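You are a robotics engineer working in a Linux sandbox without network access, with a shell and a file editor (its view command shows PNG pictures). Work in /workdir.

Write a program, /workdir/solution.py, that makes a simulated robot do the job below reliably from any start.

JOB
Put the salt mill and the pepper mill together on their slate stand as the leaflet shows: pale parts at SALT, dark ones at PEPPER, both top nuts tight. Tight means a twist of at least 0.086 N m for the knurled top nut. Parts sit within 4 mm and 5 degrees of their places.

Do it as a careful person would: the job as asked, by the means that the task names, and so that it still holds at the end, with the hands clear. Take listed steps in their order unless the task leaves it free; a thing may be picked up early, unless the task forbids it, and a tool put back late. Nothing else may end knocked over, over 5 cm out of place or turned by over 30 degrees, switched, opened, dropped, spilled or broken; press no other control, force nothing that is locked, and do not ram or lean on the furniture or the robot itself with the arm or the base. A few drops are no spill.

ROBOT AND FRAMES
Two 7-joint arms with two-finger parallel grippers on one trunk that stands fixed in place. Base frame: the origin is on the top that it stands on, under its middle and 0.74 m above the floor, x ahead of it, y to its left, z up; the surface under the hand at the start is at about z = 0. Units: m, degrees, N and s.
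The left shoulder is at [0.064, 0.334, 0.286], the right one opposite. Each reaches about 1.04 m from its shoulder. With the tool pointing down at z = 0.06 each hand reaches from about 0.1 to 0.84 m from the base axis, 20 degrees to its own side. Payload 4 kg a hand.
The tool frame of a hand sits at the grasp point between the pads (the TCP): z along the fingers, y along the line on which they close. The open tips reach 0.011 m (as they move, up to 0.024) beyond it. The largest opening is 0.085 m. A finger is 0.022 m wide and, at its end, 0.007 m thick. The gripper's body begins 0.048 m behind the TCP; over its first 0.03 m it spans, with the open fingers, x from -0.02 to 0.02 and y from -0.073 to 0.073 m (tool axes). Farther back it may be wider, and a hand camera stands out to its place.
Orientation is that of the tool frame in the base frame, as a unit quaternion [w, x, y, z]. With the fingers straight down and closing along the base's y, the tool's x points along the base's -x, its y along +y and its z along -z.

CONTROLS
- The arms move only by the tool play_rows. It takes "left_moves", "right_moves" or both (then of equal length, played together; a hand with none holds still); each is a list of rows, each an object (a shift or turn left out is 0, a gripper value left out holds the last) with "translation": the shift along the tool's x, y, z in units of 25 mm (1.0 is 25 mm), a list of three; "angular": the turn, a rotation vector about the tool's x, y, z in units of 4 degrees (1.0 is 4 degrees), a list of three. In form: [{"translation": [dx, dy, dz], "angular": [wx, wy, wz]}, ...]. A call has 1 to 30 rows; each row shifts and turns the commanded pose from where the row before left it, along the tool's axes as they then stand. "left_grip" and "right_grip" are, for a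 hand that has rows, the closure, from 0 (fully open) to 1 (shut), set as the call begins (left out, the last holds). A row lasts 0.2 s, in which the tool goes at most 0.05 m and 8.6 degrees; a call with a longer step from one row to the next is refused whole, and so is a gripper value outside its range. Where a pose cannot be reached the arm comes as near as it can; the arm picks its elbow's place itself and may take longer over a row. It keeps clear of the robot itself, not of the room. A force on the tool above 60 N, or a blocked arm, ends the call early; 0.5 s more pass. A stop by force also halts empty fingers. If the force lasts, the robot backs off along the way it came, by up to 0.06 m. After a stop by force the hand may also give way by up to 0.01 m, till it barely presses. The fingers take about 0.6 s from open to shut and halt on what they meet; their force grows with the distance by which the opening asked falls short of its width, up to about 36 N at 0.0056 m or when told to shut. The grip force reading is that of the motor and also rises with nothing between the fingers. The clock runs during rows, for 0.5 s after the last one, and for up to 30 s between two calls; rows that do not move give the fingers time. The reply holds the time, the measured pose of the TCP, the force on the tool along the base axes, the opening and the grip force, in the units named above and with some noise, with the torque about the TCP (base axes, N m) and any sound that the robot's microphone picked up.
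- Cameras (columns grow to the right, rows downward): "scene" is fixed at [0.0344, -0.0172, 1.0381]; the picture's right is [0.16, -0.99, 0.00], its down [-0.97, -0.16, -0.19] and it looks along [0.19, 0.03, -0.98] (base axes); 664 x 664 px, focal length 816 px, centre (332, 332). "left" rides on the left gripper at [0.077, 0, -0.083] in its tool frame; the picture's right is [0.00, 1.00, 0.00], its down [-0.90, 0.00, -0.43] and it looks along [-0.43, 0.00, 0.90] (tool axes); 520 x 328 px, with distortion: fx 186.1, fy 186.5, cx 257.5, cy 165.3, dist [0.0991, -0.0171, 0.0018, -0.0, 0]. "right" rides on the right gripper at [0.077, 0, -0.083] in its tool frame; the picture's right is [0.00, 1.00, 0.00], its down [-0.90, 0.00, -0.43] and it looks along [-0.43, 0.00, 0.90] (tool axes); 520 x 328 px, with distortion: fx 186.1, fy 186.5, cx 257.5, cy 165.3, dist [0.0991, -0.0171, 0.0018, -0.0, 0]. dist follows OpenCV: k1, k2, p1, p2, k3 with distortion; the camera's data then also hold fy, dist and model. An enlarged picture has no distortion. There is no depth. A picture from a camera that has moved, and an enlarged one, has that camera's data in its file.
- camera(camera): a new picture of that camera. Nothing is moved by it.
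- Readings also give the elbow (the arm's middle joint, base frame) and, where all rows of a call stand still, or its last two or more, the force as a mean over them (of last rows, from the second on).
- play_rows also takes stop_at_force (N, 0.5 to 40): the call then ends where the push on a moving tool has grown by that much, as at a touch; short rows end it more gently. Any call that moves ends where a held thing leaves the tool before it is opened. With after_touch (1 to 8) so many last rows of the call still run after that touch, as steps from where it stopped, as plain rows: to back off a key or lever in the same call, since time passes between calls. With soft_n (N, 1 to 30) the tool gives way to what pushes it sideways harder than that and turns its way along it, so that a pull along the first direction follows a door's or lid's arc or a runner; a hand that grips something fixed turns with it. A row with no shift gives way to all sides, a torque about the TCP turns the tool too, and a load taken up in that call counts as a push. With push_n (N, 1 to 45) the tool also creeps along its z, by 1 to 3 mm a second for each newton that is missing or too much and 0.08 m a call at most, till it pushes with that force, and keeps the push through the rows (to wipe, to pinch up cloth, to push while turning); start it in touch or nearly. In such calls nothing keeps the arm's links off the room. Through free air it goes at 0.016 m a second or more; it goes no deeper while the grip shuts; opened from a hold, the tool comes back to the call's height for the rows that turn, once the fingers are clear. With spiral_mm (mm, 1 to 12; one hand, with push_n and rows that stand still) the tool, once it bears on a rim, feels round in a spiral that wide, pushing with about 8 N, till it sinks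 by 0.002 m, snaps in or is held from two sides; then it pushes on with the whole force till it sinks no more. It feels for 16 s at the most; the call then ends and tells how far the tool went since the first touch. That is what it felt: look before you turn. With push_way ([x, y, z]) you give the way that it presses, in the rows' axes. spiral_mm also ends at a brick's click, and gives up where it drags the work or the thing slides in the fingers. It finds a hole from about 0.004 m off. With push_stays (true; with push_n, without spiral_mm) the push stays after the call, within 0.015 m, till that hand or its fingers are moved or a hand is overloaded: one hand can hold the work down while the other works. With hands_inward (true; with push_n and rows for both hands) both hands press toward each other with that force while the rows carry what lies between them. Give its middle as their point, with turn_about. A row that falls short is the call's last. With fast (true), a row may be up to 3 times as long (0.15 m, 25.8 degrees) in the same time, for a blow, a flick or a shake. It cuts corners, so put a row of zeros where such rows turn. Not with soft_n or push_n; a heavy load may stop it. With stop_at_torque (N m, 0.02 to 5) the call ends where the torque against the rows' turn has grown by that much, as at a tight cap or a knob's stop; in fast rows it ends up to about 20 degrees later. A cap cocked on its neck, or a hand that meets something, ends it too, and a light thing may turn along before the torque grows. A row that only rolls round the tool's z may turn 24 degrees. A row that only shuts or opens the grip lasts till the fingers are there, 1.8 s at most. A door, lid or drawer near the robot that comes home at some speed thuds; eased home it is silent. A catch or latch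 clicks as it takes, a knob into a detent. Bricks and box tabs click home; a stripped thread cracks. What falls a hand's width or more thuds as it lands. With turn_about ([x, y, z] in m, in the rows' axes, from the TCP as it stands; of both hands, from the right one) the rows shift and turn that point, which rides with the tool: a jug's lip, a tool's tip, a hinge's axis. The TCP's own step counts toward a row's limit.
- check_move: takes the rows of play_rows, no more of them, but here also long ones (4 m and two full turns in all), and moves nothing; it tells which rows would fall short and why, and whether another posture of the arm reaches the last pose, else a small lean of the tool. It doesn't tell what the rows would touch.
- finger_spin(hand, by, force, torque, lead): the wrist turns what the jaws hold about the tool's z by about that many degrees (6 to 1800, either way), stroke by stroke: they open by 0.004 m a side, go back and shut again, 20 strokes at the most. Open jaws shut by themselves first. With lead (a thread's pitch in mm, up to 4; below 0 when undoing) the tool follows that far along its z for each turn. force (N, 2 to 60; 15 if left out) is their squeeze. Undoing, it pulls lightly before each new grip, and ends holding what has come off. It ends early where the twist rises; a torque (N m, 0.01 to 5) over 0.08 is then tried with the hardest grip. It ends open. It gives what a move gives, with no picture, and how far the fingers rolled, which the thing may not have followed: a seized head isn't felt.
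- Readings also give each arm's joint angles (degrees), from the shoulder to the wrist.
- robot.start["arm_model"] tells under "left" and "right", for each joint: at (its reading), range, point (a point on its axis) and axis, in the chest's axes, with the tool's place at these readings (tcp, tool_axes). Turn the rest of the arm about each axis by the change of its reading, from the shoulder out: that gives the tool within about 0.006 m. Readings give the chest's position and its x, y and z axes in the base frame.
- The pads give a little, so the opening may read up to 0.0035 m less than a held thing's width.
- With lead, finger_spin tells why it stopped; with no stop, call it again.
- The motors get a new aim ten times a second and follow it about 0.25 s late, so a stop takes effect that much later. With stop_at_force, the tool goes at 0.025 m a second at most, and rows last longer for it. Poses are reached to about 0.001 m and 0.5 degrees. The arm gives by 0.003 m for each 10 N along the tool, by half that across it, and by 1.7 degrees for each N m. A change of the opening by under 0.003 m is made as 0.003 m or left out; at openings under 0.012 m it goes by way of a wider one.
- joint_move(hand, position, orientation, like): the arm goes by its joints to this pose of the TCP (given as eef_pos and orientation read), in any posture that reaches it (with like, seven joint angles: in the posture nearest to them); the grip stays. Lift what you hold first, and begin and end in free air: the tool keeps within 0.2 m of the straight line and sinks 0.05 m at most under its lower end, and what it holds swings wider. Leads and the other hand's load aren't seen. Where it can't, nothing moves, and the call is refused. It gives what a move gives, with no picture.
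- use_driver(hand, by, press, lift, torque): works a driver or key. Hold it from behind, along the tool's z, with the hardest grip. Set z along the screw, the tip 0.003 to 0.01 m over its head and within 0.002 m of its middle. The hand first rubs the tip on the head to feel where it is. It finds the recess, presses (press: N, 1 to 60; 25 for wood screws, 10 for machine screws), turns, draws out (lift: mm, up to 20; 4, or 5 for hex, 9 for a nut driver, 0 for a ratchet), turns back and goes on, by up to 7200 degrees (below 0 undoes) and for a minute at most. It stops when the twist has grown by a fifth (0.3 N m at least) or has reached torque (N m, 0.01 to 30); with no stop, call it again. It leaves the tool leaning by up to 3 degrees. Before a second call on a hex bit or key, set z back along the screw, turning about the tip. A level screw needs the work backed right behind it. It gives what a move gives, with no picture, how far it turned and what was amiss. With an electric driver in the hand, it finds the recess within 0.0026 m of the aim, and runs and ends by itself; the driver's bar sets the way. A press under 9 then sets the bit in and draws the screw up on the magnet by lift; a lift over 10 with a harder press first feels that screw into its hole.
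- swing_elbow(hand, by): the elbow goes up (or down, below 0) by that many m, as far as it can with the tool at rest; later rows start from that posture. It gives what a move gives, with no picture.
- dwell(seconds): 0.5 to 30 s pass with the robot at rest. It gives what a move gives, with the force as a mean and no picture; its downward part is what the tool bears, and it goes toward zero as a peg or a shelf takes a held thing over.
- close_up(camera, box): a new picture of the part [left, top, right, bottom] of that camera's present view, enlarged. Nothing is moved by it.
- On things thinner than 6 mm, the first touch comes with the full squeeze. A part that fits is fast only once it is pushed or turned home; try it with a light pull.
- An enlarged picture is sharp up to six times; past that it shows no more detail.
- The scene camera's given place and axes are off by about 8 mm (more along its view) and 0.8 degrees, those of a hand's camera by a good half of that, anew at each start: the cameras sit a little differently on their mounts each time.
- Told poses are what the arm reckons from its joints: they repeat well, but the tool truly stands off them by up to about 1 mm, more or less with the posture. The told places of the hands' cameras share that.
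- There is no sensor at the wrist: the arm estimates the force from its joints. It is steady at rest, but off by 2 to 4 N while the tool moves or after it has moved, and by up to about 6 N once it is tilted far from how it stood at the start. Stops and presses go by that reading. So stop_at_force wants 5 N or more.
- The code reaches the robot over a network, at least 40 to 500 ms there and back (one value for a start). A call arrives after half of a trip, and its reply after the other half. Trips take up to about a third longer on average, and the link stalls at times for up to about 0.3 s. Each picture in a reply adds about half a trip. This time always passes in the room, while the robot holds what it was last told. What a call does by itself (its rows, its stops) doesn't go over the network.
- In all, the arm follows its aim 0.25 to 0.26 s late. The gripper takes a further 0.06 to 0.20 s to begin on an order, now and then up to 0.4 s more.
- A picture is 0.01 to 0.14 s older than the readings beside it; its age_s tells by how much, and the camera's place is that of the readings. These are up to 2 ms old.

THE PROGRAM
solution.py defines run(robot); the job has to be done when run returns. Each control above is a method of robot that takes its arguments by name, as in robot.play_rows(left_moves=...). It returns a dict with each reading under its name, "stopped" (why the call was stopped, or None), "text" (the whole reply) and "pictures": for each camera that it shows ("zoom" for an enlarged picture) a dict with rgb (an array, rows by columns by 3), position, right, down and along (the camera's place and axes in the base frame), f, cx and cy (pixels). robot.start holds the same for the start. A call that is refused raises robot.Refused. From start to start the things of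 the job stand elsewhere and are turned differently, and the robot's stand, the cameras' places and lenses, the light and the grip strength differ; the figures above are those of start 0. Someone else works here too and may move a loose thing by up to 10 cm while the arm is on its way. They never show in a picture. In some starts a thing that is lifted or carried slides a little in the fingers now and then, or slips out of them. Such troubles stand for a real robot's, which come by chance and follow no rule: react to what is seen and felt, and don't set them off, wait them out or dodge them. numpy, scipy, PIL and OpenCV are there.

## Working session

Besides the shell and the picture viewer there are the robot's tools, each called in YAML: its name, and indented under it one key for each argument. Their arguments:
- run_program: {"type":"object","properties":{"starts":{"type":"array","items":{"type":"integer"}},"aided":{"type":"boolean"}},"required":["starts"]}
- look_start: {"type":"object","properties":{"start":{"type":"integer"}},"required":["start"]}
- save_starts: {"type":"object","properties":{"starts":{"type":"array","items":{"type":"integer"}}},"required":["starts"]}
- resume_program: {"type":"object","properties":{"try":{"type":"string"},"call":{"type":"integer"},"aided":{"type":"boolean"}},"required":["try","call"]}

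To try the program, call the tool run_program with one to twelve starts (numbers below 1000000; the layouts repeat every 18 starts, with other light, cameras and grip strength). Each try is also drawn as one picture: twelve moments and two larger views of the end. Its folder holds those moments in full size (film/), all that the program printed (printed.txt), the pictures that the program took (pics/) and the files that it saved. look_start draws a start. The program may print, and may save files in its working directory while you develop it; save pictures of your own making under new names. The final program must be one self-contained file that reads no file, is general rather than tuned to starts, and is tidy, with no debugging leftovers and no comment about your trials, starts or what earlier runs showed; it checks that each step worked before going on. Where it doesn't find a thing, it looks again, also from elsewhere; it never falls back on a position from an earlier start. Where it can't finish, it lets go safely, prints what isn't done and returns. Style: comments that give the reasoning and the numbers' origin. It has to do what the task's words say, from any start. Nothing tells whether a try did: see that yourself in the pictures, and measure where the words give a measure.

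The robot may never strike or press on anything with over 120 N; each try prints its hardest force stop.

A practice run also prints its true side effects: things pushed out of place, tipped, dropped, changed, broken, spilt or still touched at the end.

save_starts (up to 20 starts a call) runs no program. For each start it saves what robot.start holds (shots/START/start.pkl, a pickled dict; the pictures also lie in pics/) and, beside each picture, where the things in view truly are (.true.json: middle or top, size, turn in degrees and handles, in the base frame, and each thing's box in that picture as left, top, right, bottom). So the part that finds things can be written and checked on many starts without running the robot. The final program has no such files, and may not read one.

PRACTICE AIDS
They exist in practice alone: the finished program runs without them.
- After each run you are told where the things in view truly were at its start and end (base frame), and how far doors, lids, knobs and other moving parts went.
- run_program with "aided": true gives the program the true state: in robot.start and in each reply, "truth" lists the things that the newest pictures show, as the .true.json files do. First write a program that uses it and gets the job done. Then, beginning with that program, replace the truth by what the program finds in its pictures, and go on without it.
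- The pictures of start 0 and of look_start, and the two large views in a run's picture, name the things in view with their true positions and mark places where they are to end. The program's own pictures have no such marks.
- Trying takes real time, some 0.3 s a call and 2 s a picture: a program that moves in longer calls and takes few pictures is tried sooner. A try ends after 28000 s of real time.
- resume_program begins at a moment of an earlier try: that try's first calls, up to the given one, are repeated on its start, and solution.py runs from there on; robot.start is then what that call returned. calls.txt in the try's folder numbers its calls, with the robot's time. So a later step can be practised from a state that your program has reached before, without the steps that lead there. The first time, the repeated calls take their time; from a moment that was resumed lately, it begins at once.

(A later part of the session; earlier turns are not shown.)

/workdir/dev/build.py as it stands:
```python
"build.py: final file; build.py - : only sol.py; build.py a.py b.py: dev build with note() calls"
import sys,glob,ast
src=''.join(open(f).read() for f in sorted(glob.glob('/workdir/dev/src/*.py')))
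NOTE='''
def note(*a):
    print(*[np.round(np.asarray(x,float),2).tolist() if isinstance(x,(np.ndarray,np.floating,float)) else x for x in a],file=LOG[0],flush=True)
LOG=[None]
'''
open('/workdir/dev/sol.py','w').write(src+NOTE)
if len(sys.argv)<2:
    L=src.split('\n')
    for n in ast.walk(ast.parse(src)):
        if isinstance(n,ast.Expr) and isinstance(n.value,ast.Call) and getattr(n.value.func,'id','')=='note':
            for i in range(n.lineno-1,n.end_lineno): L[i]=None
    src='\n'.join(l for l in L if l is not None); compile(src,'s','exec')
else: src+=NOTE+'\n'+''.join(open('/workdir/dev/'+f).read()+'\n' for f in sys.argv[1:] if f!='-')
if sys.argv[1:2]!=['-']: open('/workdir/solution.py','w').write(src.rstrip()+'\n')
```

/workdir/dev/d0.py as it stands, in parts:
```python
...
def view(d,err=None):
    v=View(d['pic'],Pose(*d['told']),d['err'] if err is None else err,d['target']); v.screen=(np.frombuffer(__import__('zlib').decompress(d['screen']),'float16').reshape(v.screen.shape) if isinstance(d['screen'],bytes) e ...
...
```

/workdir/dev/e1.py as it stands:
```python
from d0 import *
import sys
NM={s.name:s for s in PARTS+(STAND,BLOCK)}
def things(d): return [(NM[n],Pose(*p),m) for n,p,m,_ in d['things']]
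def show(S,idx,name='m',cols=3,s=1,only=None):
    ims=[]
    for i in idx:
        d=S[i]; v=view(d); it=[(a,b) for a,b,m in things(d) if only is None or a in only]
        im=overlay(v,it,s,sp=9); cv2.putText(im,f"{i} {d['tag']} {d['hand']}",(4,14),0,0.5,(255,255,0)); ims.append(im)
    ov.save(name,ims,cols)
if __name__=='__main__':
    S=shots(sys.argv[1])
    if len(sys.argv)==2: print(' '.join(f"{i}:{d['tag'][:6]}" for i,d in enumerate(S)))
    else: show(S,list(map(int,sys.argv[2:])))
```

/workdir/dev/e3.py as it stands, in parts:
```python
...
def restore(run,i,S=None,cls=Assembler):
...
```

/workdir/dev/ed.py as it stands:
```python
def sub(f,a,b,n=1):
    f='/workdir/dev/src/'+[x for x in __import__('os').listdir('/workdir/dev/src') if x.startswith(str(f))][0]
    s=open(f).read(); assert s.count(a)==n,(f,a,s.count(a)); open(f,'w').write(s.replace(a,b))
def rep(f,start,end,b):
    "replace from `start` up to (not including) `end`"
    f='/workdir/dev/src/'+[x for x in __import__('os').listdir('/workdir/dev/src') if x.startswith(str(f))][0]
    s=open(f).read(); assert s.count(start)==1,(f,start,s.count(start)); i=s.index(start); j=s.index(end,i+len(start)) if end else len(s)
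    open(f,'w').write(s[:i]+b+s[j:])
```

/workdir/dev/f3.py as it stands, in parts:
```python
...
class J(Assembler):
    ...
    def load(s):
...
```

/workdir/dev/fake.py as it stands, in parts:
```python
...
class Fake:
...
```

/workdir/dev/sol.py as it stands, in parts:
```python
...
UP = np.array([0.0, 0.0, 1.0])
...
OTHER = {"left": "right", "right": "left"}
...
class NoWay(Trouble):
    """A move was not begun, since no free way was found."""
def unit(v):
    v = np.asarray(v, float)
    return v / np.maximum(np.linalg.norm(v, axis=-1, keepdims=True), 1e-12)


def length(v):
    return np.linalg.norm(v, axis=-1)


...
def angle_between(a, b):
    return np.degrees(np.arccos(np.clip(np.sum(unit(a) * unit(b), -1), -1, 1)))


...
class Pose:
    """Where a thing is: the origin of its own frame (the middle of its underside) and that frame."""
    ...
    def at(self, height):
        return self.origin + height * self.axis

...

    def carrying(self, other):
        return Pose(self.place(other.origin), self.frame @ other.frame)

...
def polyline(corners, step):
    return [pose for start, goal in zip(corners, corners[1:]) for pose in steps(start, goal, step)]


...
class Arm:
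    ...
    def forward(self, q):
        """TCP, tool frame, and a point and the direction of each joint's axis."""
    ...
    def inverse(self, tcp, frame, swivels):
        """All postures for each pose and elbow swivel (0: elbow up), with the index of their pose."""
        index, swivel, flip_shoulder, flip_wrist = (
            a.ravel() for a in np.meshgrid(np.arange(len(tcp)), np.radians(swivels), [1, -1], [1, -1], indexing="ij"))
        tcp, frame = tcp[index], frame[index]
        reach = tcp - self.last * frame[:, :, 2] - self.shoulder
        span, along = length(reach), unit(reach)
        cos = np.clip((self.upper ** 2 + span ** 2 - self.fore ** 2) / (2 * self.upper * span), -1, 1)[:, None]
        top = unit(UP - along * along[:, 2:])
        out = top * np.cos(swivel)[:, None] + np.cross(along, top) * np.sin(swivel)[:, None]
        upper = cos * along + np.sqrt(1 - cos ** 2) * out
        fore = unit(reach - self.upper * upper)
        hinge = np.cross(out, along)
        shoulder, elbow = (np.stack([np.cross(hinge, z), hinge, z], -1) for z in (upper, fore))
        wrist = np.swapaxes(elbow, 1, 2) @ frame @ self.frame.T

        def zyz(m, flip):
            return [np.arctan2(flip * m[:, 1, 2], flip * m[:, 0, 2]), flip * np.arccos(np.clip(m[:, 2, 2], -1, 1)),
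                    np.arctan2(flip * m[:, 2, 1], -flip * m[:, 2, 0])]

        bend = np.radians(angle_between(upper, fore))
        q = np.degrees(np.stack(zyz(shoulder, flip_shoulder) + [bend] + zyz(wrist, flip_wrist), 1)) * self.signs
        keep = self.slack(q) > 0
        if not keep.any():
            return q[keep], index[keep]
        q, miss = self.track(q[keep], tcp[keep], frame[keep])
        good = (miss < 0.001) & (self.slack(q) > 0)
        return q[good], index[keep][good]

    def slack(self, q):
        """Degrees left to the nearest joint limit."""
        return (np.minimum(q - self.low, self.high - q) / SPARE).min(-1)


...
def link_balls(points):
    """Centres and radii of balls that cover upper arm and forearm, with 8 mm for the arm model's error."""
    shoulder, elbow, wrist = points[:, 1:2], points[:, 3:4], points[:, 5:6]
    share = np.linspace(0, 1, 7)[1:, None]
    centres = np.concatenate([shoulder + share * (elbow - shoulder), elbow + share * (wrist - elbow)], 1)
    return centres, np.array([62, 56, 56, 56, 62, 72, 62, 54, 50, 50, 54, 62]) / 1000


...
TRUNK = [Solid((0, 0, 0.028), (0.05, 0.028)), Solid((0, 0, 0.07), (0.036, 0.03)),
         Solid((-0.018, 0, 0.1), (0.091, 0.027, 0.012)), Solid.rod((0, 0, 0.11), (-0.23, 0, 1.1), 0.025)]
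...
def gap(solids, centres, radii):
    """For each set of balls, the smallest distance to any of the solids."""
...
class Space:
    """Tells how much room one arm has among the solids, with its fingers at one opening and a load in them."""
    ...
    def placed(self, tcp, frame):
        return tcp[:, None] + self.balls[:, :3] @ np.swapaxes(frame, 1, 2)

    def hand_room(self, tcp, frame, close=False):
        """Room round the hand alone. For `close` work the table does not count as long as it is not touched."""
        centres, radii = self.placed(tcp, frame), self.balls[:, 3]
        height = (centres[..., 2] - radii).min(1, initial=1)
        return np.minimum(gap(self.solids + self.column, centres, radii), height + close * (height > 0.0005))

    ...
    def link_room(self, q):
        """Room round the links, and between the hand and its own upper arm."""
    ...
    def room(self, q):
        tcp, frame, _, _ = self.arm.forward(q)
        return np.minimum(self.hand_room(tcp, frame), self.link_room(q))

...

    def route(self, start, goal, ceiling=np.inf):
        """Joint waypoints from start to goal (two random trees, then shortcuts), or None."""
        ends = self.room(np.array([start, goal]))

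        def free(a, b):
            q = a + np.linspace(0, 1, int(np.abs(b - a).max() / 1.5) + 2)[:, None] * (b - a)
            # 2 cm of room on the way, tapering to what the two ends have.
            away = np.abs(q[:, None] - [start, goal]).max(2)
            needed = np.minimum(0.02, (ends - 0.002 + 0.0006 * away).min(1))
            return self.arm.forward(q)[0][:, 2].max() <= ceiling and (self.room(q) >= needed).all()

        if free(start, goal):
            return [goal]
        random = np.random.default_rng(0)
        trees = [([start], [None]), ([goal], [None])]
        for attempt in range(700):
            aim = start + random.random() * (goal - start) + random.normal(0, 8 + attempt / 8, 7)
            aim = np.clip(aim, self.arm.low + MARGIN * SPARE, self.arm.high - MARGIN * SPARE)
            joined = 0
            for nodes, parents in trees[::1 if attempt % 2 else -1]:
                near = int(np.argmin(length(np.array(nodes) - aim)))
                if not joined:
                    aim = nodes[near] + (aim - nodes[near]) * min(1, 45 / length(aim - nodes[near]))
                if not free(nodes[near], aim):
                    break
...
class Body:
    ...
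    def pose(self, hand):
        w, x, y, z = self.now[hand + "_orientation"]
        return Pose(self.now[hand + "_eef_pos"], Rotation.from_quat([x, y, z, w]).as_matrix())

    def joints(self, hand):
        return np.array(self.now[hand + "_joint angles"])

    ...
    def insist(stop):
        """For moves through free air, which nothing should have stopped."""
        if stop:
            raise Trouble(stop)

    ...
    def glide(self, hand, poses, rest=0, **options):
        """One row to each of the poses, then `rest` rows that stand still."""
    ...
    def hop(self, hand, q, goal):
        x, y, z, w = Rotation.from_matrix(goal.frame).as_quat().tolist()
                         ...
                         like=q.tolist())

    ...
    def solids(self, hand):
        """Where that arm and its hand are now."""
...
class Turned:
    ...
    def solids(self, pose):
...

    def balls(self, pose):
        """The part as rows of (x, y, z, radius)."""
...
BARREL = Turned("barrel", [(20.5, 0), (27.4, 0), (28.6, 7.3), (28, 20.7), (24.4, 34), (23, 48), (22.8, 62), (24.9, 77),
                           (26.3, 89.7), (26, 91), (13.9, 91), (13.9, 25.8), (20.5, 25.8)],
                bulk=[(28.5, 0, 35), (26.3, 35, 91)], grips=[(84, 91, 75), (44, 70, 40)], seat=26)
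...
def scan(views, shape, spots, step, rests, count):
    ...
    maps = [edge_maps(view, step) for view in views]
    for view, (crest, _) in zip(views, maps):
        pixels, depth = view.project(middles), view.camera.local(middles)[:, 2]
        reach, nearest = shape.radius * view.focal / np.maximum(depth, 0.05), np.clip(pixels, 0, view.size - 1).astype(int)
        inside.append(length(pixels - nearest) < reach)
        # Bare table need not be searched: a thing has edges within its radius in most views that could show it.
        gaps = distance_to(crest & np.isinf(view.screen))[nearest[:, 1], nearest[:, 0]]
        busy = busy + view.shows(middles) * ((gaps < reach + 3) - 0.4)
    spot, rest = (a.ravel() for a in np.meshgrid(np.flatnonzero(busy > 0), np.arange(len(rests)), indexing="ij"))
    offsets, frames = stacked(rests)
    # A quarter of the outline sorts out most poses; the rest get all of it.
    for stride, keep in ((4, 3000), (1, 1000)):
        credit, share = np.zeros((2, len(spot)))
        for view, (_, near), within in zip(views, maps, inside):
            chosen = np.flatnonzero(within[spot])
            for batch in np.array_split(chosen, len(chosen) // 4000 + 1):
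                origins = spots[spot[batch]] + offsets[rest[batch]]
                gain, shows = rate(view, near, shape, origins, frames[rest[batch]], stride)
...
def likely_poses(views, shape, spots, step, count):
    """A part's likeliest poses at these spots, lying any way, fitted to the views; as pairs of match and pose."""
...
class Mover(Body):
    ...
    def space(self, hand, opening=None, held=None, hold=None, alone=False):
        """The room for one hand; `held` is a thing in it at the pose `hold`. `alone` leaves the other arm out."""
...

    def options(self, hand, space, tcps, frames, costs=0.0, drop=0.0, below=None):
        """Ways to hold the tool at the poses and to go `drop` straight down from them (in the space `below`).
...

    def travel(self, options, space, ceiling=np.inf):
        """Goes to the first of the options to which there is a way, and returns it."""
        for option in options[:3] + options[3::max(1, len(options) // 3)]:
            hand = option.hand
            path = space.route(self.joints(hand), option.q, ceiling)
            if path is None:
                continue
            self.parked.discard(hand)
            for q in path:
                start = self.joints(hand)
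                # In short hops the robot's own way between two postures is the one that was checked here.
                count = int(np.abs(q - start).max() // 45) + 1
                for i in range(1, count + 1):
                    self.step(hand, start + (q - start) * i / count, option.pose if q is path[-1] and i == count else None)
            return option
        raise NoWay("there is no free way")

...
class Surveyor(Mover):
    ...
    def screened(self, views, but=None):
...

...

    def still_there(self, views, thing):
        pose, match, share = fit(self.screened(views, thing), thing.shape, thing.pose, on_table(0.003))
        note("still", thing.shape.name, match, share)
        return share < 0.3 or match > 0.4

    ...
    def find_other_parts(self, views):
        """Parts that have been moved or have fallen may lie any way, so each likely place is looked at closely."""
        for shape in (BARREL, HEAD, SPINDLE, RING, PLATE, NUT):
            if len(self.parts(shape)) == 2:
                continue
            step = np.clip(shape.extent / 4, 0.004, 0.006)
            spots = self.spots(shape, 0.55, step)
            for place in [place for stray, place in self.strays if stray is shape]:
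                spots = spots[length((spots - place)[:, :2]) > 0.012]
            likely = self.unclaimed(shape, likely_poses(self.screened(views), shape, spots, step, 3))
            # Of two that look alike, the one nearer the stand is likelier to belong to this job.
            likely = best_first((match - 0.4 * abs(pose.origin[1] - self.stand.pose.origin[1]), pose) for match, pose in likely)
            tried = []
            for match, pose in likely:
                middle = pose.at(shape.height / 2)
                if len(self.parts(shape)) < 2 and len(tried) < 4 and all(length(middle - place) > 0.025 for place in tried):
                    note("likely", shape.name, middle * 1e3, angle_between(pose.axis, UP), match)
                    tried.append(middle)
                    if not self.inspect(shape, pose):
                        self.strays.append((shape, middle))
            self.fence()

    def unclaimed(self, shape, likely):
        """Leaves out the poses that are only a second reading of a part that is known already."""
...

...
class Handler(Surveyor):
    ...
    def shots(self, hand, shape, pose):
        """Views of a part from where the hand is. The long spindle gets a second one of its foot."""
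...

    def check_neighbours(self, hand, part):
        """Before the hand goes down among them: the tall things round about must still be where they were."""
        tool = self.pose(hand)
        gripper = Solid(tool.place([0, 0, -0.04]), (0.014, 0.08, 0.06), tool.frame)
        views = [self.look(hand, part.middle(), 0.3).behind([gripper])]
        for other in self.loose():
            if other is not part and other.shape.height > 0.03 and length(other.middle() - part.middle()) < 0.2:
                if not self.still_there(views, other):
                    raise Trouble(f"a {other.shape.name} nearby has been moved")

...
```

```bash
cd /workdir/runs; grep -B12 -A22 TROUBLE 022_start0/notes.txt | grep -v "^still" | cut -c1-200; echo; grep -B6 -A18 TROUBLE 022_start4/notes.txt | cut -c1-200
```

```text
pick barrel left [0.76, 0.49, 0.44] 0.82 1.0
  grip 52.0 52.5 [-0.22, 0.06, -0.2]
  held [0.07, -0.07, 0.01] [-0.1, -0.35] 0.69 [-0.21, -0.05, 0.81] [-0.1, -0.2] 0.73
  down [0.0, 0.0] 27.32 [2.3, 1.1, 1.9] True
  down [0.6, 1.04] 0.71 [2.4, 0.9, 0.6] True
inspect barrel [-1.09, -1.86, -0.71] 0.8 [(178, 0.2), (135, 0.17), (94, 0.17), (86, 0.14), (5, 0.13)]
  home? [0.25, 0.94, 0.44] 0.0
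DONE barrel salt 720.8
grasp barrel right -10 None False 97.15
pick barrel right [0.23, -0.24, 0.59] 0.76 1.0
  grip 0.0 52.5 [-0.61, -0.4, -0.05]
TROUBLE 742.9 the barrel is not in the fingers
likely barrel [199.6, -305.68, 46.56] 0.39 0.64
inspect barrel [0.13, -0.03, -1.07] 0.69 [(0, 0.69), (0, 0.69), (9, 0.28), (176, 0.27), (23, 0.23)]
grasp barrel right -20 None False 98.12
pick barrel right [-0.04, 0.25, 0.6] 0.8 1.0
  grip 51.5 52.5 [0.39, -0.13, 0.39]
  held [-0.88, -0.06, -0.32] [0.02, -0.57] 0.8 [-1.57, -0.09, 1.02] [0.03, -0.55] 0.87
  down [0.0, 0.0] -0.86 [-0.9, -0.4, 0.9] False
inspect barrel [-0.24, -0.5, 0.79] 0.72 [(17, 0.16), (126, 0.13), (30, 0.13), (178, 0.13), (9, 0.12)]
  home? [-0.58, -0.96, 0.52] 0.0
DONE barrel pepper 903.9
grasp drive plate left 0 None False 27.63
pick drive plate left [-1.35, 2.11, 0.44] 0.93 1.0

inspect drive plate [1.58, -0.05, 0.79] 0.84 [(0, 0.84), (0, 0.84), (180, 0.51), (165, 0.32), (90, 0.28)]
  home? [-1.84, 1.5, 1.02] 0.0
DONE drive plate pepper 816.8
grasp head right 0 None False 23.51
pick head right [-0.3, 0.47, 0.34] 0.98 1.0
still head 0.34 0.53
TROUBLE 835.5 a head nearby has been moved
still stand 0.77 0.54
still leaflet 0.81 0.76
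still block 0.83 1.0
still head 0.89 1.0
still head 0.69 1.0
still top nut 0.77 1.0
still top nut 0.76 1.0
grasp head right 0 None False 23.51
pick head right [0.36, -0.03, 0.0] 0.98 1.0
still head 0.48 0.37
  grip 55.9 56.35 [0.7, 0.27, 0.54]
  held [-0.67, -0.32, 0.0] [0.05, 0.27] 0.75 [-0.39, -0.35, -0.35] [0.11, 0.15] 0.75
  tip [-0.64, -0.12, -0.0] 0.85 [-1.13, 1.28, 117.78]
  down [0.0, 0.0] 0.5 [-1.7, 0.6, 5.5] False
inspect head [-0.25, 0.48, 0.27] 0.75 [(0, 0.75), (6, 0.67), (26, 0.43), (39, 0.25), (47, 0.23)]
  home? [-1.14, -0.21, 1.12] 0.0
DONE head salt 996.0
grasp head left 0 None False 23.51
```

```bash
cd /workdir/dev; cat > d7.py <<'E'
from e3 import *
import re
S=shots('022_start5'); j,_=restore('022_start5',60,S)
L=open('../runs/022_start5/notes.txt').read().split('\n')
for (ln,h,t) in ((96,'left',770),(116,'right',960),(117,'right',980),(130,'right',1060),(164,'left',1300)):
    Q=[np.array(eval(x)) for x in re.findall(r'\[[^\]]*\]',L[ln-1])]
    d=min(S,key=lambda d:abs(d['clock']-t)); j.now=d['now']
    print(ln,h,'other',j.joints(OTHER[h]),j.pose(OTHER[h]).origin)
    for q in [Q[0],(Q[0]+Q[1])/2]+Q[1:]:
        tc,f,p,_=j.arms[h].forward(q); A=j.arms[h]
        R=lambda s:Space(A,s,0.05).room(q[None])[0]*1e3
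        c,r=link_balls(p); hb=Space(A,[],0.05)
        print('  ',q,'tcp',tc[0],'z',f[0,:,2],'elbow',p[0,3],'wrist',p[0,5],'trunk %.0f other %.0f self %.0f col %.0f'%(R(TRUNK),R(j.solids(OTHER[h])),hb.link_room(q[None])[0]*1e3,hb.hand_room(tc,f)[0]*1e3))
E
python3 d7.py; grep -n -E "joint_move" ../runs/022_start5/calls.txt | awk '$2>755 && $2<780'
```

```text
96 left other [-23.5   2.1 -11.3  87.4   0.3  90.5  42.3] [ 0.38 -0.4   0.4 ]
   [   6.5  -16.1 -134.4   83.5 -148.3  -58.2   38.1] tcp [-0.31 -0.06  0.46] z [-0.   -0.75 -0.66] elbow [-0.06  0.36  0.69] wrist [-0.31  0.17  0.66] trunk 78 other 272 self 272 col 417
   [   2.97  -29.93 -120.42   70.67 -145.82  -61.27   35.64] tcp [-0.27 -0.15  0.53] z [ 0.28 -0.86 -0.42] elbow [-0.15  0.36  0.65] wrist [-0.35  0.11  0.66] trunk 67 other 284 self 284 col 491
   [  -0.56  -43.75 -106.44   57.84 -143.35  -64.35   33.17] tcp [-0.26 -0.18  0.63] z [ 0.49 -0.87 -0.07] elbow [-0.24  0.34  0.59] wrist [-0.41  0.09  0.65] trunk 74 other 274 self 274 col 568
   [ -23.6  -31.  -166.9   58.7 -100.8  -85.    18.8] tcp [-0.26 -0.18  0.63] z [ 0.49 -0.87 -0.07] elbow [-0.15  0.26  0.65] wrist [-0.41  0.09  0.65] trunk 75 other 284 self 284 col 567
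116 right other [ -4.8 -17.7  -0.8 120.3   0.   77.2 -85.9] [0.24 0.34 0.31]
   [ -84.1  -45.   -33.1   97.2  -14.5   89.3 -115.3] tcp [ 0.28 -0.38  0.47] z [ 0.2  -0.5  -0.84] elbow [ 0.02 -0.03  0.58] wrist [ 0.22 -0.22  0.74] trunk 36 other 160 self 160 col 439
   [ -90.3   -51.98  -20.29   83.27  -12.13   94.73 -109.75] tcp [ 0.23 -0.38  0.6 ] z [ 0.2  -0.74 -0.64] elbow [0.06 0.   0.54] wrist [ 0.17 -0.15  0.79] trunk 56 other 190 self 190 col 559
   [ -96.5   -58.97   -7.47   69.34   -9.76  100.17 -104.19] tcp [ 0.16 -0.32  0.69] z [ 0.08 -0.93 -0.37] elbow [0.1  0.03 0.5 ] wrist [ 0.13 -0.03  0.81] trunk 83 other 215 self 215 col 652
117 right other [-138.4  -24.9   54.1  121.9   28.8   87.1   32.7] [-0.05  0.16  0.29]
   [-88.7 -65.1  12.4 119.   12.   86.4 -11.7] tcp [-0.03 -0.39  0.4 ] z [-0.1  -0.61 -0.78] elbow [0.05 0.05 0.46] wrist [-0.   -0.2   0.64] trunk 33 other 50 self 75 col 74
   [-91.97 -70.86   0.9  120.15   3.5   83.98 -29.19] tcp [ 0.04 -0.39  0.42] z [-0.08 -0.72 -0.68] elbow [0.07 0.07 0.42] wrist [ 0.06 -0.17  0.63] trunk 43 other 45 self 70 col 60
   [-95.24 -76.62 -10.61 121.3   -5.    81.56 -46.68] tcp [ 0.11 -0.39  0.41] z [-0.06 -0.8  -0.6 ] elbow [0.09 0.08 0.38] wrist [ 0.13 -0.15  0.6 ] trunk 47 other 47 self 79 col 47
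130 right other [-116.2  -30.8  -80.8  100.3  -30.5   86.  -110.6] [0.39 0.32 0.31]
   [-86.4 -40.  -37.2  96.2 -20.   83.  -45.5] tcp [ 0.34 -0.39  0.48] z [ 0.31 -0.44 -0.84] elbow [ 0.04 -0.06  0.61] wrist [ 0.24 -0.25  0.74] trunk 61 other 75 self 220 col 444
   [-104.05  -55.56  -27.18   95.97  -22.52   80.01  -39.  ] tcp [ 0.3  -0.44  0.54] z [ 0.19 -0.77 -0.61] elbow [0.14 0.01 0.52] wrist [ 0.24 -0.2   0.73] trunk 124 other 26 self 226 col 509
   [-121.7   -71.13  -17.15   95.74  -25.05   77.02  -32.49] tcp [ 0.26 -0.44  0.6 ] z [-0.08 -0.96 -0.28] elbow [0.26 0.01 0.42] wrist [ 0.28 -0.15  0.69] trunk 182 other 121 self 231 col 573
   [-76.2 -38.8 -57.9  94.9  38.   84.7 -99.9] tcp [ 0.26 -0.44  0.6 ] z [-0.08 -0.96 -0.28] elbow [-0.01 -0.07  0.61] wrist [ 0.28 -0.15  0.69] trunk 27 other 224 self 224 col 573
164 left other [-125.6  -12.1  -94.3   86.3  -12.2   92.6  -89.4] [ 0.38 -0.4   0.4 ]
   [ 50.3  -0.4   1.7 107.4   6.7  85.6 -50.4] tcp [0.24 0.18 0.31] z [-0.06  0.24 -0.97] elbow [0.06 0.34 0.71] wrist [0.26 0.11 0.61] trunk 138 other 138 self 147 col 138
   [ 24.19   0.2    0.91  98.03   3.35  88.07 -39.17] tcp [0.32 0.24 0.35] z [-0.08  0.1  -0.99] elbow [0.06 0.33 0.71] wrist [0.35 0.21 0.66] trunk 180 other 180 self 180 col 206
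   [ -1.92   0.8    0.12  88.65  -0.    90.55 -27.95] tcp [0.38 0.34 0.4 ] z [ 0.  0. -1.] elbow [0.07 0.34 0.71] wrist [0.38 0.34 0.71] trunk 203 other 203 self 203 col 379
   [ 23.6   0.3  26.2  89.2  -0.4  90.7 -27.5] tcp [0.38 0.34 0.4 ] z [-0. -0. -1.] elbow [0.07 0.33 0.71] wrist [0.38 0.34 0.71] trunk 202 other 202 self 202 col 379
382:382 771.2 s joint_move
383:383 773.2 s joint_move
384:384 776.4 s joint_move
```

```bash
cd /workdir/dev; cat > d7.py <<'E'
from e3 import *
for n in (0,4,7,14,15,5):
    S=shots(f'022_start{n}'); j,_=restore(f'022_start{n}',60,S); R=[]
    for d in S:
        h=d['hand']; q=np.array(d['now'][h+'_joint angles']); A=j.arms[h]; t,f,p,_=A.forward(q); s=np.sign(A.shoulder[1])
        c,r=link_balls(p); hb=Space(A,[],.05)
        R.append((s*p[0,3,1],p[0,3,0],p[0,3,2],p[0,5,0],t[0,0],gap(TRUNK[3:],c,r)[0],gap(TRUNK[3:],hb.placed(t,f)[:,hb.balls[:,2]<-.15],.04)[0],d['tag'],q))
    X=np.array([r[:7] for r in R]); print(n,'min',X.min(0),'5%',np.percentile(X,5,0),[(r[7],round(r[0],2)) for r in R if r[0]<.1][:12])
E
python3 d7.py
```

```text
0 min [ 0.02 -0.28  0.44 -0.12 -0.05  0.02  0.02] 5% [ 0.05 -0.1   0.54  0.05  0.07  0.05  0.05] [('overview', np.float64(0.09)), ('overview', np.float64(0.07)), ('learn_camera', np.float64(0.08)), ('learn_camera', np.float64(0.09)), ('learn_camera', np.float64(0.05)), ('views_of', np.float64(0.07)), ('views_of', np.float64(0.08)), ('views_of', np.float64(0.09)), ('check_hold', np.float64(0.05)), ('views_of', np.float64(0.08)), ('views_of', np.float64(0.03)), ('locate', np.float64(0.03))]
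4 min [-0.02 -0.29  0.44 -0.12 -0.05  0.03  0.02] 5% [ 0.07 -0.14  0.5   0.07  0.09  0.04  0.08] [('learn_camera', np.float64(0.05)), ('learn_camera', np.float64(0.06)), ('learn_camera', np.float64(-0.02)), ('learn_camera', np.float64(0.09)), ('views_of', np.float64(0.07)), ('views_of', np.float64(0.07)), ('views_of', np.float64(0.08)), ('views_of', np.float64(0.09)), ('views_of', np.float64(0.04)), ('locate', np.float64(0.01)), ('check_neighbours', np.float64(0.01)), ('views_of', np.float64(0.09))]
7 min [-0.03 -0.28  0.49 -0.    0.07  0.03  0.05] 5% [ 0.06 -0.05  0.57  0.1   0.13  0.05  0.1 ] [('learn_camera', np.float64(0.09)), ('learn_camera', np.float64(0.08)), ('learn_camera', np.float64(0.05)), ('locate', np.float64(0.06)), ('check_neighbours', np.float64(0.06)), ('check_hold', np.float64(0.07)), ('views_of', np.float64(0.07)), ('locate', np.float64(-0.03)), ('check_neighbours', np.float64(-0.03)), ('check_hold', np.float64(0.04)), ('views_of', np.float64(0.08)), ('views_of', np.float64(0.02))]
14 min [-0.02 -0.29  0.45 -0.03  0.08  0.03  0.07] 5% [ 0.06 -0.05  0.51  0.09  0.13  0.06  0.08] [('overview', np.float64(0.08)), ('overview', np.float64(0.07)), ('learn_camera', np.float64(0.07)), ('learn_camera', np.float64(0.06)), ('learn_camera', np.float64(-0.02)), ('views_of', np.float64(-0.01)), ('views_of', np.float64(0.06)), ('views_of', np.float64(-0.02)), ('learn_camera', np.float64(0.09)), ('locate', np.float64(0.05)), ('locate', np.float64(0.05)), ('check_neighbours', np.float64(0.05))]
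15 min [-0.02 -0.27  0.44  0.01  0.05  0.03  0.03] 5% [ 0.04 -0.09  0.54  0.07  0.08  0.04  0.08] [('overview', np.float64(0.09)), ('overview', np.float64(0.07)), ('learn_camera', np.float64(0.06)), ('learn_camera', np.float64(0.0)), ('learn_camera', np.float64(0.08)), ('learn_camera', np.float64(0.08)), ('learn_camera', np.float64(0.07)), ('locate', np.float64(0.01)), ('locate', np.float64(0.01)), ('check_neighbours', np.float64(0.01)), ('check_hold', np.float64(0.08)), ('check_hold', np.float64(0.08))]
5 min [ 0.02 -0.28  0.44 -0.21 -0.09  0.03  0.01] 5% [ 0.07 -0.13  0.58 -0.12 -0.05  0.05  0.05] [('learn_camera', np.float64(0.05)), ('learn_camera', np.float64(0.06)), ('views_of', np.float64(0.1)), ('views_of', np.float64(0.09)), ('check_hold', np.float64(0.04)), ('views_of', np.float64(0.08)), ('views_of', np.float64(0.02)), ('check_hold', np.float64(0.05)), ('overview', np.float64(0.07)), ('views_of', np.float64(0.07)), ('overview', np.float64(0.07)), ('views_of', np.float64(0.07))]
```

```bash
cd /workdir/dev; cat > d7.py <<'E'
from fake import *
import re
np.set_printoptions(precision=2,suppress=True,linewidth=200)
def sw(A,q):
    t,f,p,ax=A.forward(q); al=unit(p[0,5]-A.shoulder); top=unit(UP-al*al[2]); e=p[0,3]-A.shoulder
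    return np.degrees(np.arctan2(e@np.cross(al,top),e@top))*np.sign(A.shoulder[1]),np.degrees(np.arcsin(al[2]))
F=Fake(5); L=open('../runs/022_start5/notes.txt').read().split('\n')
for (ln,h) in ((96,'left'),(116,'right'),(117,'right'),(130,'right')):
    print(ln,[np.round(sw(F.A[h],np.array(eval(x)))) for x in re.findall(r'\[[^\]]*\]',L[ln-1])])
rows=[]
for n in (0,1,2,16):
    F=Fake(n)
    for h,q0,q,got,other,stop,dt in pickle.load(open(f'../runs/021_start{n}/hops.pkl','rb')):
        A=F.A[h]; rows.append((abs(sw(A,q)[0]),np.abs(q-got).max(),bool(stop),A.slack(q),A.forward(q)[0][0,2],A.forward(q)[0][0,0],A.forward(q)[1][0,2,2]))
R=np.array(rows,float)
for col,name,E in ((0,'swivel',(0,30,60,75,90,120,181)),(4,'z',(0,.3,.5,.7,.9,2)),(5,'x',(-2,-.3,0,.2,.4,2)),(6,'toolz',(-1,-.7,-.3,.3,1))):
  for lo,hi in zip(E,E[1:]):
    r=R[(R[:,col]>=lo)&(R[:,col]<hi)]; print(name,lo,hi,len(r),'drift',((r[:,1]>10)&(r[:,2]==0)).sum(),'refused',int(r[:,2].sum()))
E
python3 d7.py
```

```text
96 [array([18., 43.]), array([56., 35.]), array([11., 35.])]
116 [array([92., 67.]), array([165.,  59.])]
117 [array([-150.,   68.]), array([159.,  58.])]
130 [array([78., 66.]), array([150.,  55.]), array([68., 54.])]
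swivel 0 30 260 drift 13 refused 19
swivel 30 60 80 drift 4 refused 8
swivel 60 75 22 drift 5 refused 0
swivel 75 90 15 drift 0 refused 1
swivel 90 120 15 drift 5 refused 1
swivel 120 181 61 drift 9 refused 18
z 0 0.3 31 drift 1 refused 1
z 0.3 0.5 170 drift 12 refused 15
z 0.5 0.7 116 drift 10 refused 7
z 0.7 0.9 62 drift 5 refused 14
z 0.9 2 74 drift 8 refused 10
x -2 -0.3 41 drift 4 refused 4
x -0.3 0 99 drift 6 refused 10
x 0 0.2 121 drift 10 refused 16
x 0.2 0.4 121 drift 9 refused 9
x 0.4 2 71 drift 7 refused 8
toolz -1 -0.7 112 drift 2 refused 5
toolz -0.7 -0.3 120 drift 8 refused 12
toolz -0.3 0.3 128 drift 16 refused 18
toolz 0.3 1 93 drift 10 refused 12
```

```bash
cd /workdir/dev; cat > p1.py <<'E'
from ed import *
sub(65,'''    spot, rest = (a.ravel() for a in np.meshgrid(np.flatnonzero(busy > 0), np.arange(len(rests)), indexing="ij"))
''','''    worth = np.flatnonzero((busy > 0) | (spots[:, 2] > 0))
    spot, rest = (a.ravel() for a in np.meshgrid(worth, np.arange(len(rests)), indexing="ij"))
''')
sub(20,'''        """All postures for each pose and elbow swivel (0: elbow up), with the index of their pose."""
        index, swivel, flip_shoulder, flip_wrist = (
            a.ravel() for a in np.meshgrid(np.arange(len(tcp)), np.radians(swivels), [1, -1], [1, -1], indexing="ij"))
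''','''        """The postures for each pose and elbow swivel (0: elbow up), with the index of their pose.

        The wrist is always bent the same way, since straightening it to bend it the other way takes much room.
        """
        index, swivel, flip = (
            a.ravel() for a in np.meshgrid(np.arange(len(tcp)), np.radians(swivels), [1, -1], indexing="ij"))
''')
sub(20,"zyz(shoulder, flip_shoulder) + [bend] + zyz(wrist, flip_wrist)","zyz(shoulder, flip) + [bend] + zyz(wrist, self.signs[5])")
sub(20,'''    def slack(self, q):''','''    def usual(self, q):
        """Whether the elbow is up and the hand not behind the trunk; joint_move shuns other postures."""
        tcp, _, points, _ = self.forward(q)
        elbow, along = points[:, 3] - self.shoulder, unit(points[:, 5] - self.shoulder)
        return (np.sum(elbow * (UP - along * along[:, 2:]), 1) > 0) & (tcp[:, 0] > -0.15)

    def slack(self, q):''')
rep(30,"    def route(self","        trees = [",'''    def route(self, start, goal, ceiling, attempts):
        """Joint waypoints from start to goal (two random trees, then shortcuts), or None."""
        ends = self.room(np.array([start, goal]))

        def free(a, b):
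            q = a + np.linspace(0, 1, int(np.abs(b - a).max() / 1.5) + 2)[:, None] * (b - a)
            away = np.abs(q[:, None] - [start, goal]).max(2)
            if self.arm.forward(q)[0][:, 2].max() > ceiling or not (self.arm.usual(q) | (away.min(1) < 30)).all():
                return False
            # 2 cm of room on the way, tapering to what the two ends have.
            return (self.room(q) >= np.minimum(0.02, (ends - 0.002 + 0.0006 * away).min(1))).all()

        if free(start, goal):
            return [goal]
        random = np.random.default_rng(0)
''')
sub(30,"for attempt in range(700):","for attempt in range(attempts):")
sub(30,"random.normal(0, 8 + attempt / 8, 7)","random.normal(0, 8 + attempt / 12, 7)")
rep(70,"    def travel(self","    def carry",'''    def travel(self, options, space, ceiling=0.75):
        """Goes to the first of the options to which there is a way, and returns it."""
        # A straight way to a posture that is nearly as good beats a winding way to the best one.
        near = [(option, 0) for option in options[:12] if option.cost < options[0].cost + 25]
        far = [(option, 600) for option in options[:3] + options[3::max(1, len(options) // 3)]]
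        for option, attempts in near + far:
            hand, start = option.hand, self.joints(option.hand)
            path = space.route(start, option.q, ceiling, attempts)
            if path is None:
                continue
            self.parked.discard(hand)
            # In short hops the robot's own way between two postures is the one that was checked here.
            hops = [q for a, b in zip([start] + path, path)
                    for q in np.linspace(a, b, int(np.abs(b - a).max() // 45) + 2)[1:]]
            if all(self.step(hand, q, option.pose if q is hops[-1] else None) for q in hops):
                return option
        raise NoWay("there is no free way")

    def step(self, hand, q, goal):
        """One short hop. Returns whether the elbow has come to where it was meant to be."""
        arm, start = self.arms[hand], self.joints(hand)
        tcps, frames, points, _ = arm.forward(np.linspace(start, q, int(np.abs(q - start).max() / 2) + 2))
        poses = list(map(Pose, tcps[1:-1], frames[1:-1])) + [goal or Pose(tcps[-1], frames[-1])]
        try:
            stop = self.hop(hand, q, poses[-1])
        except Trouble as why:          # refused: rows along the same way
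            note("REFUSED", start, q, why)
            stop = self.glide(hand, polyline([self.aim[hand]] + poses, 0.03))
        self.insist(stop)
        off = length(arm.forward(self.joints(hand))[2][0, 3] - points[-1, 3])
        note(*("POSTURE", start, q, self.joints(hand), off) * bool(off > 0.06)) if off > 0.06 else None
        return off < 0.08

''')
sub(70,'''        note(*("POSTURE", start, q, self.joints(hand), off) * bool(off > 0.06)) if off > 0.06 else None
''','''        note("POSTURE" if off > 0.05 else None, start, q, self.joints(hand), off)
''')
sub(80,'''    def still_there(self, views, thing):''','''    def still_there(self, views, thing, least=0.4):''')
sub(80,"return share < 0.3 or match > 0.4","return share < 0.3 or match > least")
sub(85,"if not self.still_there(views, other):","if not self.still_there(views, other, 0.25):       # far off in one wide view, little shows")
sub(80,'''            spots = self.spots(shape, 0.55, step)
''','''            spots = self.spots(shape, 0.55, step)
            spots = spots[gap(self.bounds, spots[:, None] + 0.06 * UP, 0.0) > 0.01]
''')
E
python3 p1.py; sed -i 's/^def note(\*a):/def note(*a):\n    if a[0] is None: return/' build.py; python3 build.py -; cat > d5.py <<'E'
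from e3 import *
import time
S=shots('022_start5'); I=[i for i,d in enumerate(S) if d['tag']=='overview' and 780<d['clock']<880]; print(I)
j,S=restore('022_start5',I[0],S)
W=j.screened([view(S[i]) for i in I]); t=time.time(); spots=j.spots(BARREL,.55,.006); spots = spots[gap(j.bounds, spots[:, None] + 0.06 * UP, 0.0) > 0.01]
L=j.unclaimed(BARREL,likely_poses(W,BARREL,spots,.006,3))
print(round(time.time()-t),[(round(float(m),2),(p.at(.045)*1e3).round().tolist(),round(angle_between(p.axis,UP))) for m,p in L[:6]])
E
python3 d5.py;  (python3 f3.py 0 1 2 3 4 5 6 7 8 > /tmp/a.txt 2>&1 & python3 f3.py 9 10 11 12 13 14 15 17 > /tmp/b.txt 2>&1; wait); cut -c1-230 /tmp/a.txt /tmp/b.txt
```

```text
[88, 89, 90, 91, 92, 93, 94, 95, 96, 97, 98, 99]
16 [(0.78, [206.0, -95.0, 71.0], 1), (0.42, [109.0, -460.0, 50.0], 127), (0.41, [204.0, -94.0, 72.0], 175), (0.41, [71.0, -460.0, 52.0], 130), (0.4, [120.0, -364.0, 53.0], 47), (0.36, [202.0, -435.0, 44.0], 100)]
0 336 557 30 sp:l0 sp:r35 gr:r-25 gr:l-15>0B gr:l-25 ba:l-10 ba:r-10 dr:l0 dr:r0 he:r0 he:l0 to:r10>0 to:l0 to:l0 []
1 305 508 24 sp:l-10 sp:l0 gr:r-25 gr:l-25 ba:l0 ba:r0 dr:l0 dr:r-20 he:r0 he:l0 to:r0 to:r0 []
2 306 509 26 sp:r0 sp:r0 gr:r-25 gr:l-25 ba:l0 ba:r0 dr:l0 dr:r-10 he:r-20 he:l0 to:l0 to:l0 []
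3 295 486 19 sp:r0 sp:r-10 gr:r-25 gr:l-25 ba:l0 ba:r0 dr:l0 dr:r0 he:r0 he:l-30 to:l0 to:r0 []
4 295 490 18 sp:l20 sp:r0 gr:r-25 gr:l-25 ba:l0 ba:r-20 dr:l0 dr:l10 he:l0 he:l0 to:l0 to:r0 []
5 305 508 24 sp:l0 sp:l0 gr:r-25 gr:l-25 ba:r0 ba:r-20 dr:r-10B dr:r0 he:r-20 he:l-10 to:l0 to:l0 []
6 295 490 23 sp:l0 sp:l0 gr:r-25 gr:l-25 ba:l-10 ba:r0 dr:l0 dr:r-10 he:r-10 he:l0 to:l0 to:r0 []
7 299 501 23 sp:r-10 sp:r20 gr:r-25 gr:l-25 ba:l0 ba:r0 dr:l0 dr:r0 he:r0 he:l-20 to:l0 to:r0 []
8 300 499 22 sp:l-10 sp:r0 gr:r-25 gr:r-25 ba:r0 ba:l0 dr:l-10 dr:r0 he:r0 he:l0 to:l0 to:r0 []
9 289 477 24 sp:r0 sp:r0 gr:r-25 gr:l-25 ba:l0 ba:r0 dr:l0 dr:r-20 he:r-10 he:l0 to:l0 to:r0 []
10 297 491 27 sp:l0 sp:r-10 gr:r-25 gr:l-25 ba:r0 ba:r0 dr:r0 dr:r-10 he:r-20 he:l-10 to:r0 to:r0 []
11 303 505 41 sp:l0 sp:r0 gr:r-25 gr:l-25 ba:l0 ba:r0 dr:l0 dr:r-30 he:r-20 he:l-30 to:l0 to:l0 []
12 302 501 18 sp:l0 sp:r0 gr:r-25 gr:r-25 ba:l0 ba:r0 dr:l0 dr:l0 he:r0 he:l-10 to:l0 to:r0 []
13 301 501 23 sp:r0 sp:r-10 gr:r-25 gr:l-25 ba:l0 ba:r0 dr:l-20 dr:l-10 he:r0 he:l0 to:l0 to:r0 []
14 300 501 23 sp:r45 sp:r0 gr:r-25 gr:l-25 ba:l0 ba:l0 dr:l-10 dr:r0 he:r-10 he:l-20 to:l0 to:r0 []
15 310 515 21 sp:l0 sp:l0 gr:r-25 gr:r-25 ba:r0 ba:r-10 dr:l0 dr:r-10 he:r0 he:l-20 to:l-30>0 to:r0 to:r0 []
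17 299 497 25 sp:r0 sp:r0 gr:r-25 gr:l-25 ba:l-10 ba:r0 dr:l-10 dr:r-10 he:r0 he:l0 to:l0 to:r0 []
```

```bash
cd /workdir/dev; wc -l src/*.py; cat build.py; cat k.py; ls /workdir
```

```text
   134 src/10_geom.py
    92 src/20_arm.py
   172 src/30_space.py
    79 src/40_body.py
   154 src/50_shapes.py
   269 src/60_vision.py
   114 src/65_scan.py
   184 src/70_mover.py
   269 src/80_survey.py
   263 src/85_grasp.py
   238 src/90_job.py
  1968 total
"build.py: final file; build.py - : only sol.py; build.py a.py b.py: dev build with note() calls"
import sys,glob,ast
src=''.join(open(f).read() for f in sorted(glob.glob('/workdir/dev/src/*.py')))
NOTE='''
def note(*a):
    if a[0] is None: return
    print(*[np.round(np.asarray(x,float),2).tolist() if isinstance(x,(np.ndarray,np.floating,float)) else x for x in a],file=LOG[0],flush=True)
LOG=[None]
'''
open('/workdir/dev/sol.py','w').write(src+NOTE)
if len(sys.argv)<2:
    L=src.split('\n')
    for n in ast.walk(ast.parse(src)):
        if isinstance(n,ast.Expr) and isinstance(n.value,ast.Call) and getattr(n.value.func,'id','')=='note':
            for i in range(n.lineno-1,n.end_lineno): L[i]=None
    src='\n'.join(l for l in L if l is not None); compile(src,'s','exec')
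else: src+=NOTE+'\n'+''.join(open('/workdir/dev/'+f).read()+'\n' for f in sys.argv[1:] if f!='-')
if sys.argv[1:2]!=['-']: open('/workdir/solution.py','w').write(src.rstrip()+'\n')
import pickle,time,zlib,resource
np.set_printoptions(precision=2,suppress=True,linewidth=200)
def run(robot):
    LOG[0]=open('notes.txt','w'); job=Assembler(robot); shots=open('shots.pkl','wb'); look=job.look
    def look2(hand,target,radius):
        import sys
        got=[]; r0=job.robot
        class R:
            def __getattr__(_,k): return getattr(r0,k)
            def close_up(_,**k): got.append(r0.close_up(**k)); return got[0]
        job.robot=R()
        try: v=look(hand,target,radius)
        finally: job.robot=r0
        f=sys._getframe(1); f=f.f_back if f.f_code.co_name.startswith(('<','shots')) else f
        g=job.grasp; P=lambda p:(p.origin,p.frame)
        pickle.dump(dict(tag=f.f_code.co_name,hand=hand,pic=got[0]['pictures']['zoom'],now={k:x for k,x in job.now.items() if k not in('pictures','arm_model','truth')},told=P(v.told),screen=zlib.compress(v.screen.astype('float16').tobytes()),clock=job.now['clock'],target=target,err=job.errors[hand],
            things=[(t.shape.name,P(t.pose),t.mill,t.shade) for t in job.things],grasp=g and (g.part.shape.name,g.hand,P(g.hold)),stands={h:P(p) for h,p in job.stands.items()},sides=job.sides),shots); shots.flush()
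        return v
    job.look=look2
    if 'meddle' in globals(): meddle(job,robot)
    try:
        try: job.assemble()
        except Trouble as why: print(f"Stopped: {why}.")
        job.finish(); print('undone',job.undone(),'clock',job.now['clock'],'cpu',time.process_time(),'rss',resource.getrusage(0).ru_maxrss//1000)
    finally: shots.close()
dev
pics
runs
shots
solution.py
start0
v
```

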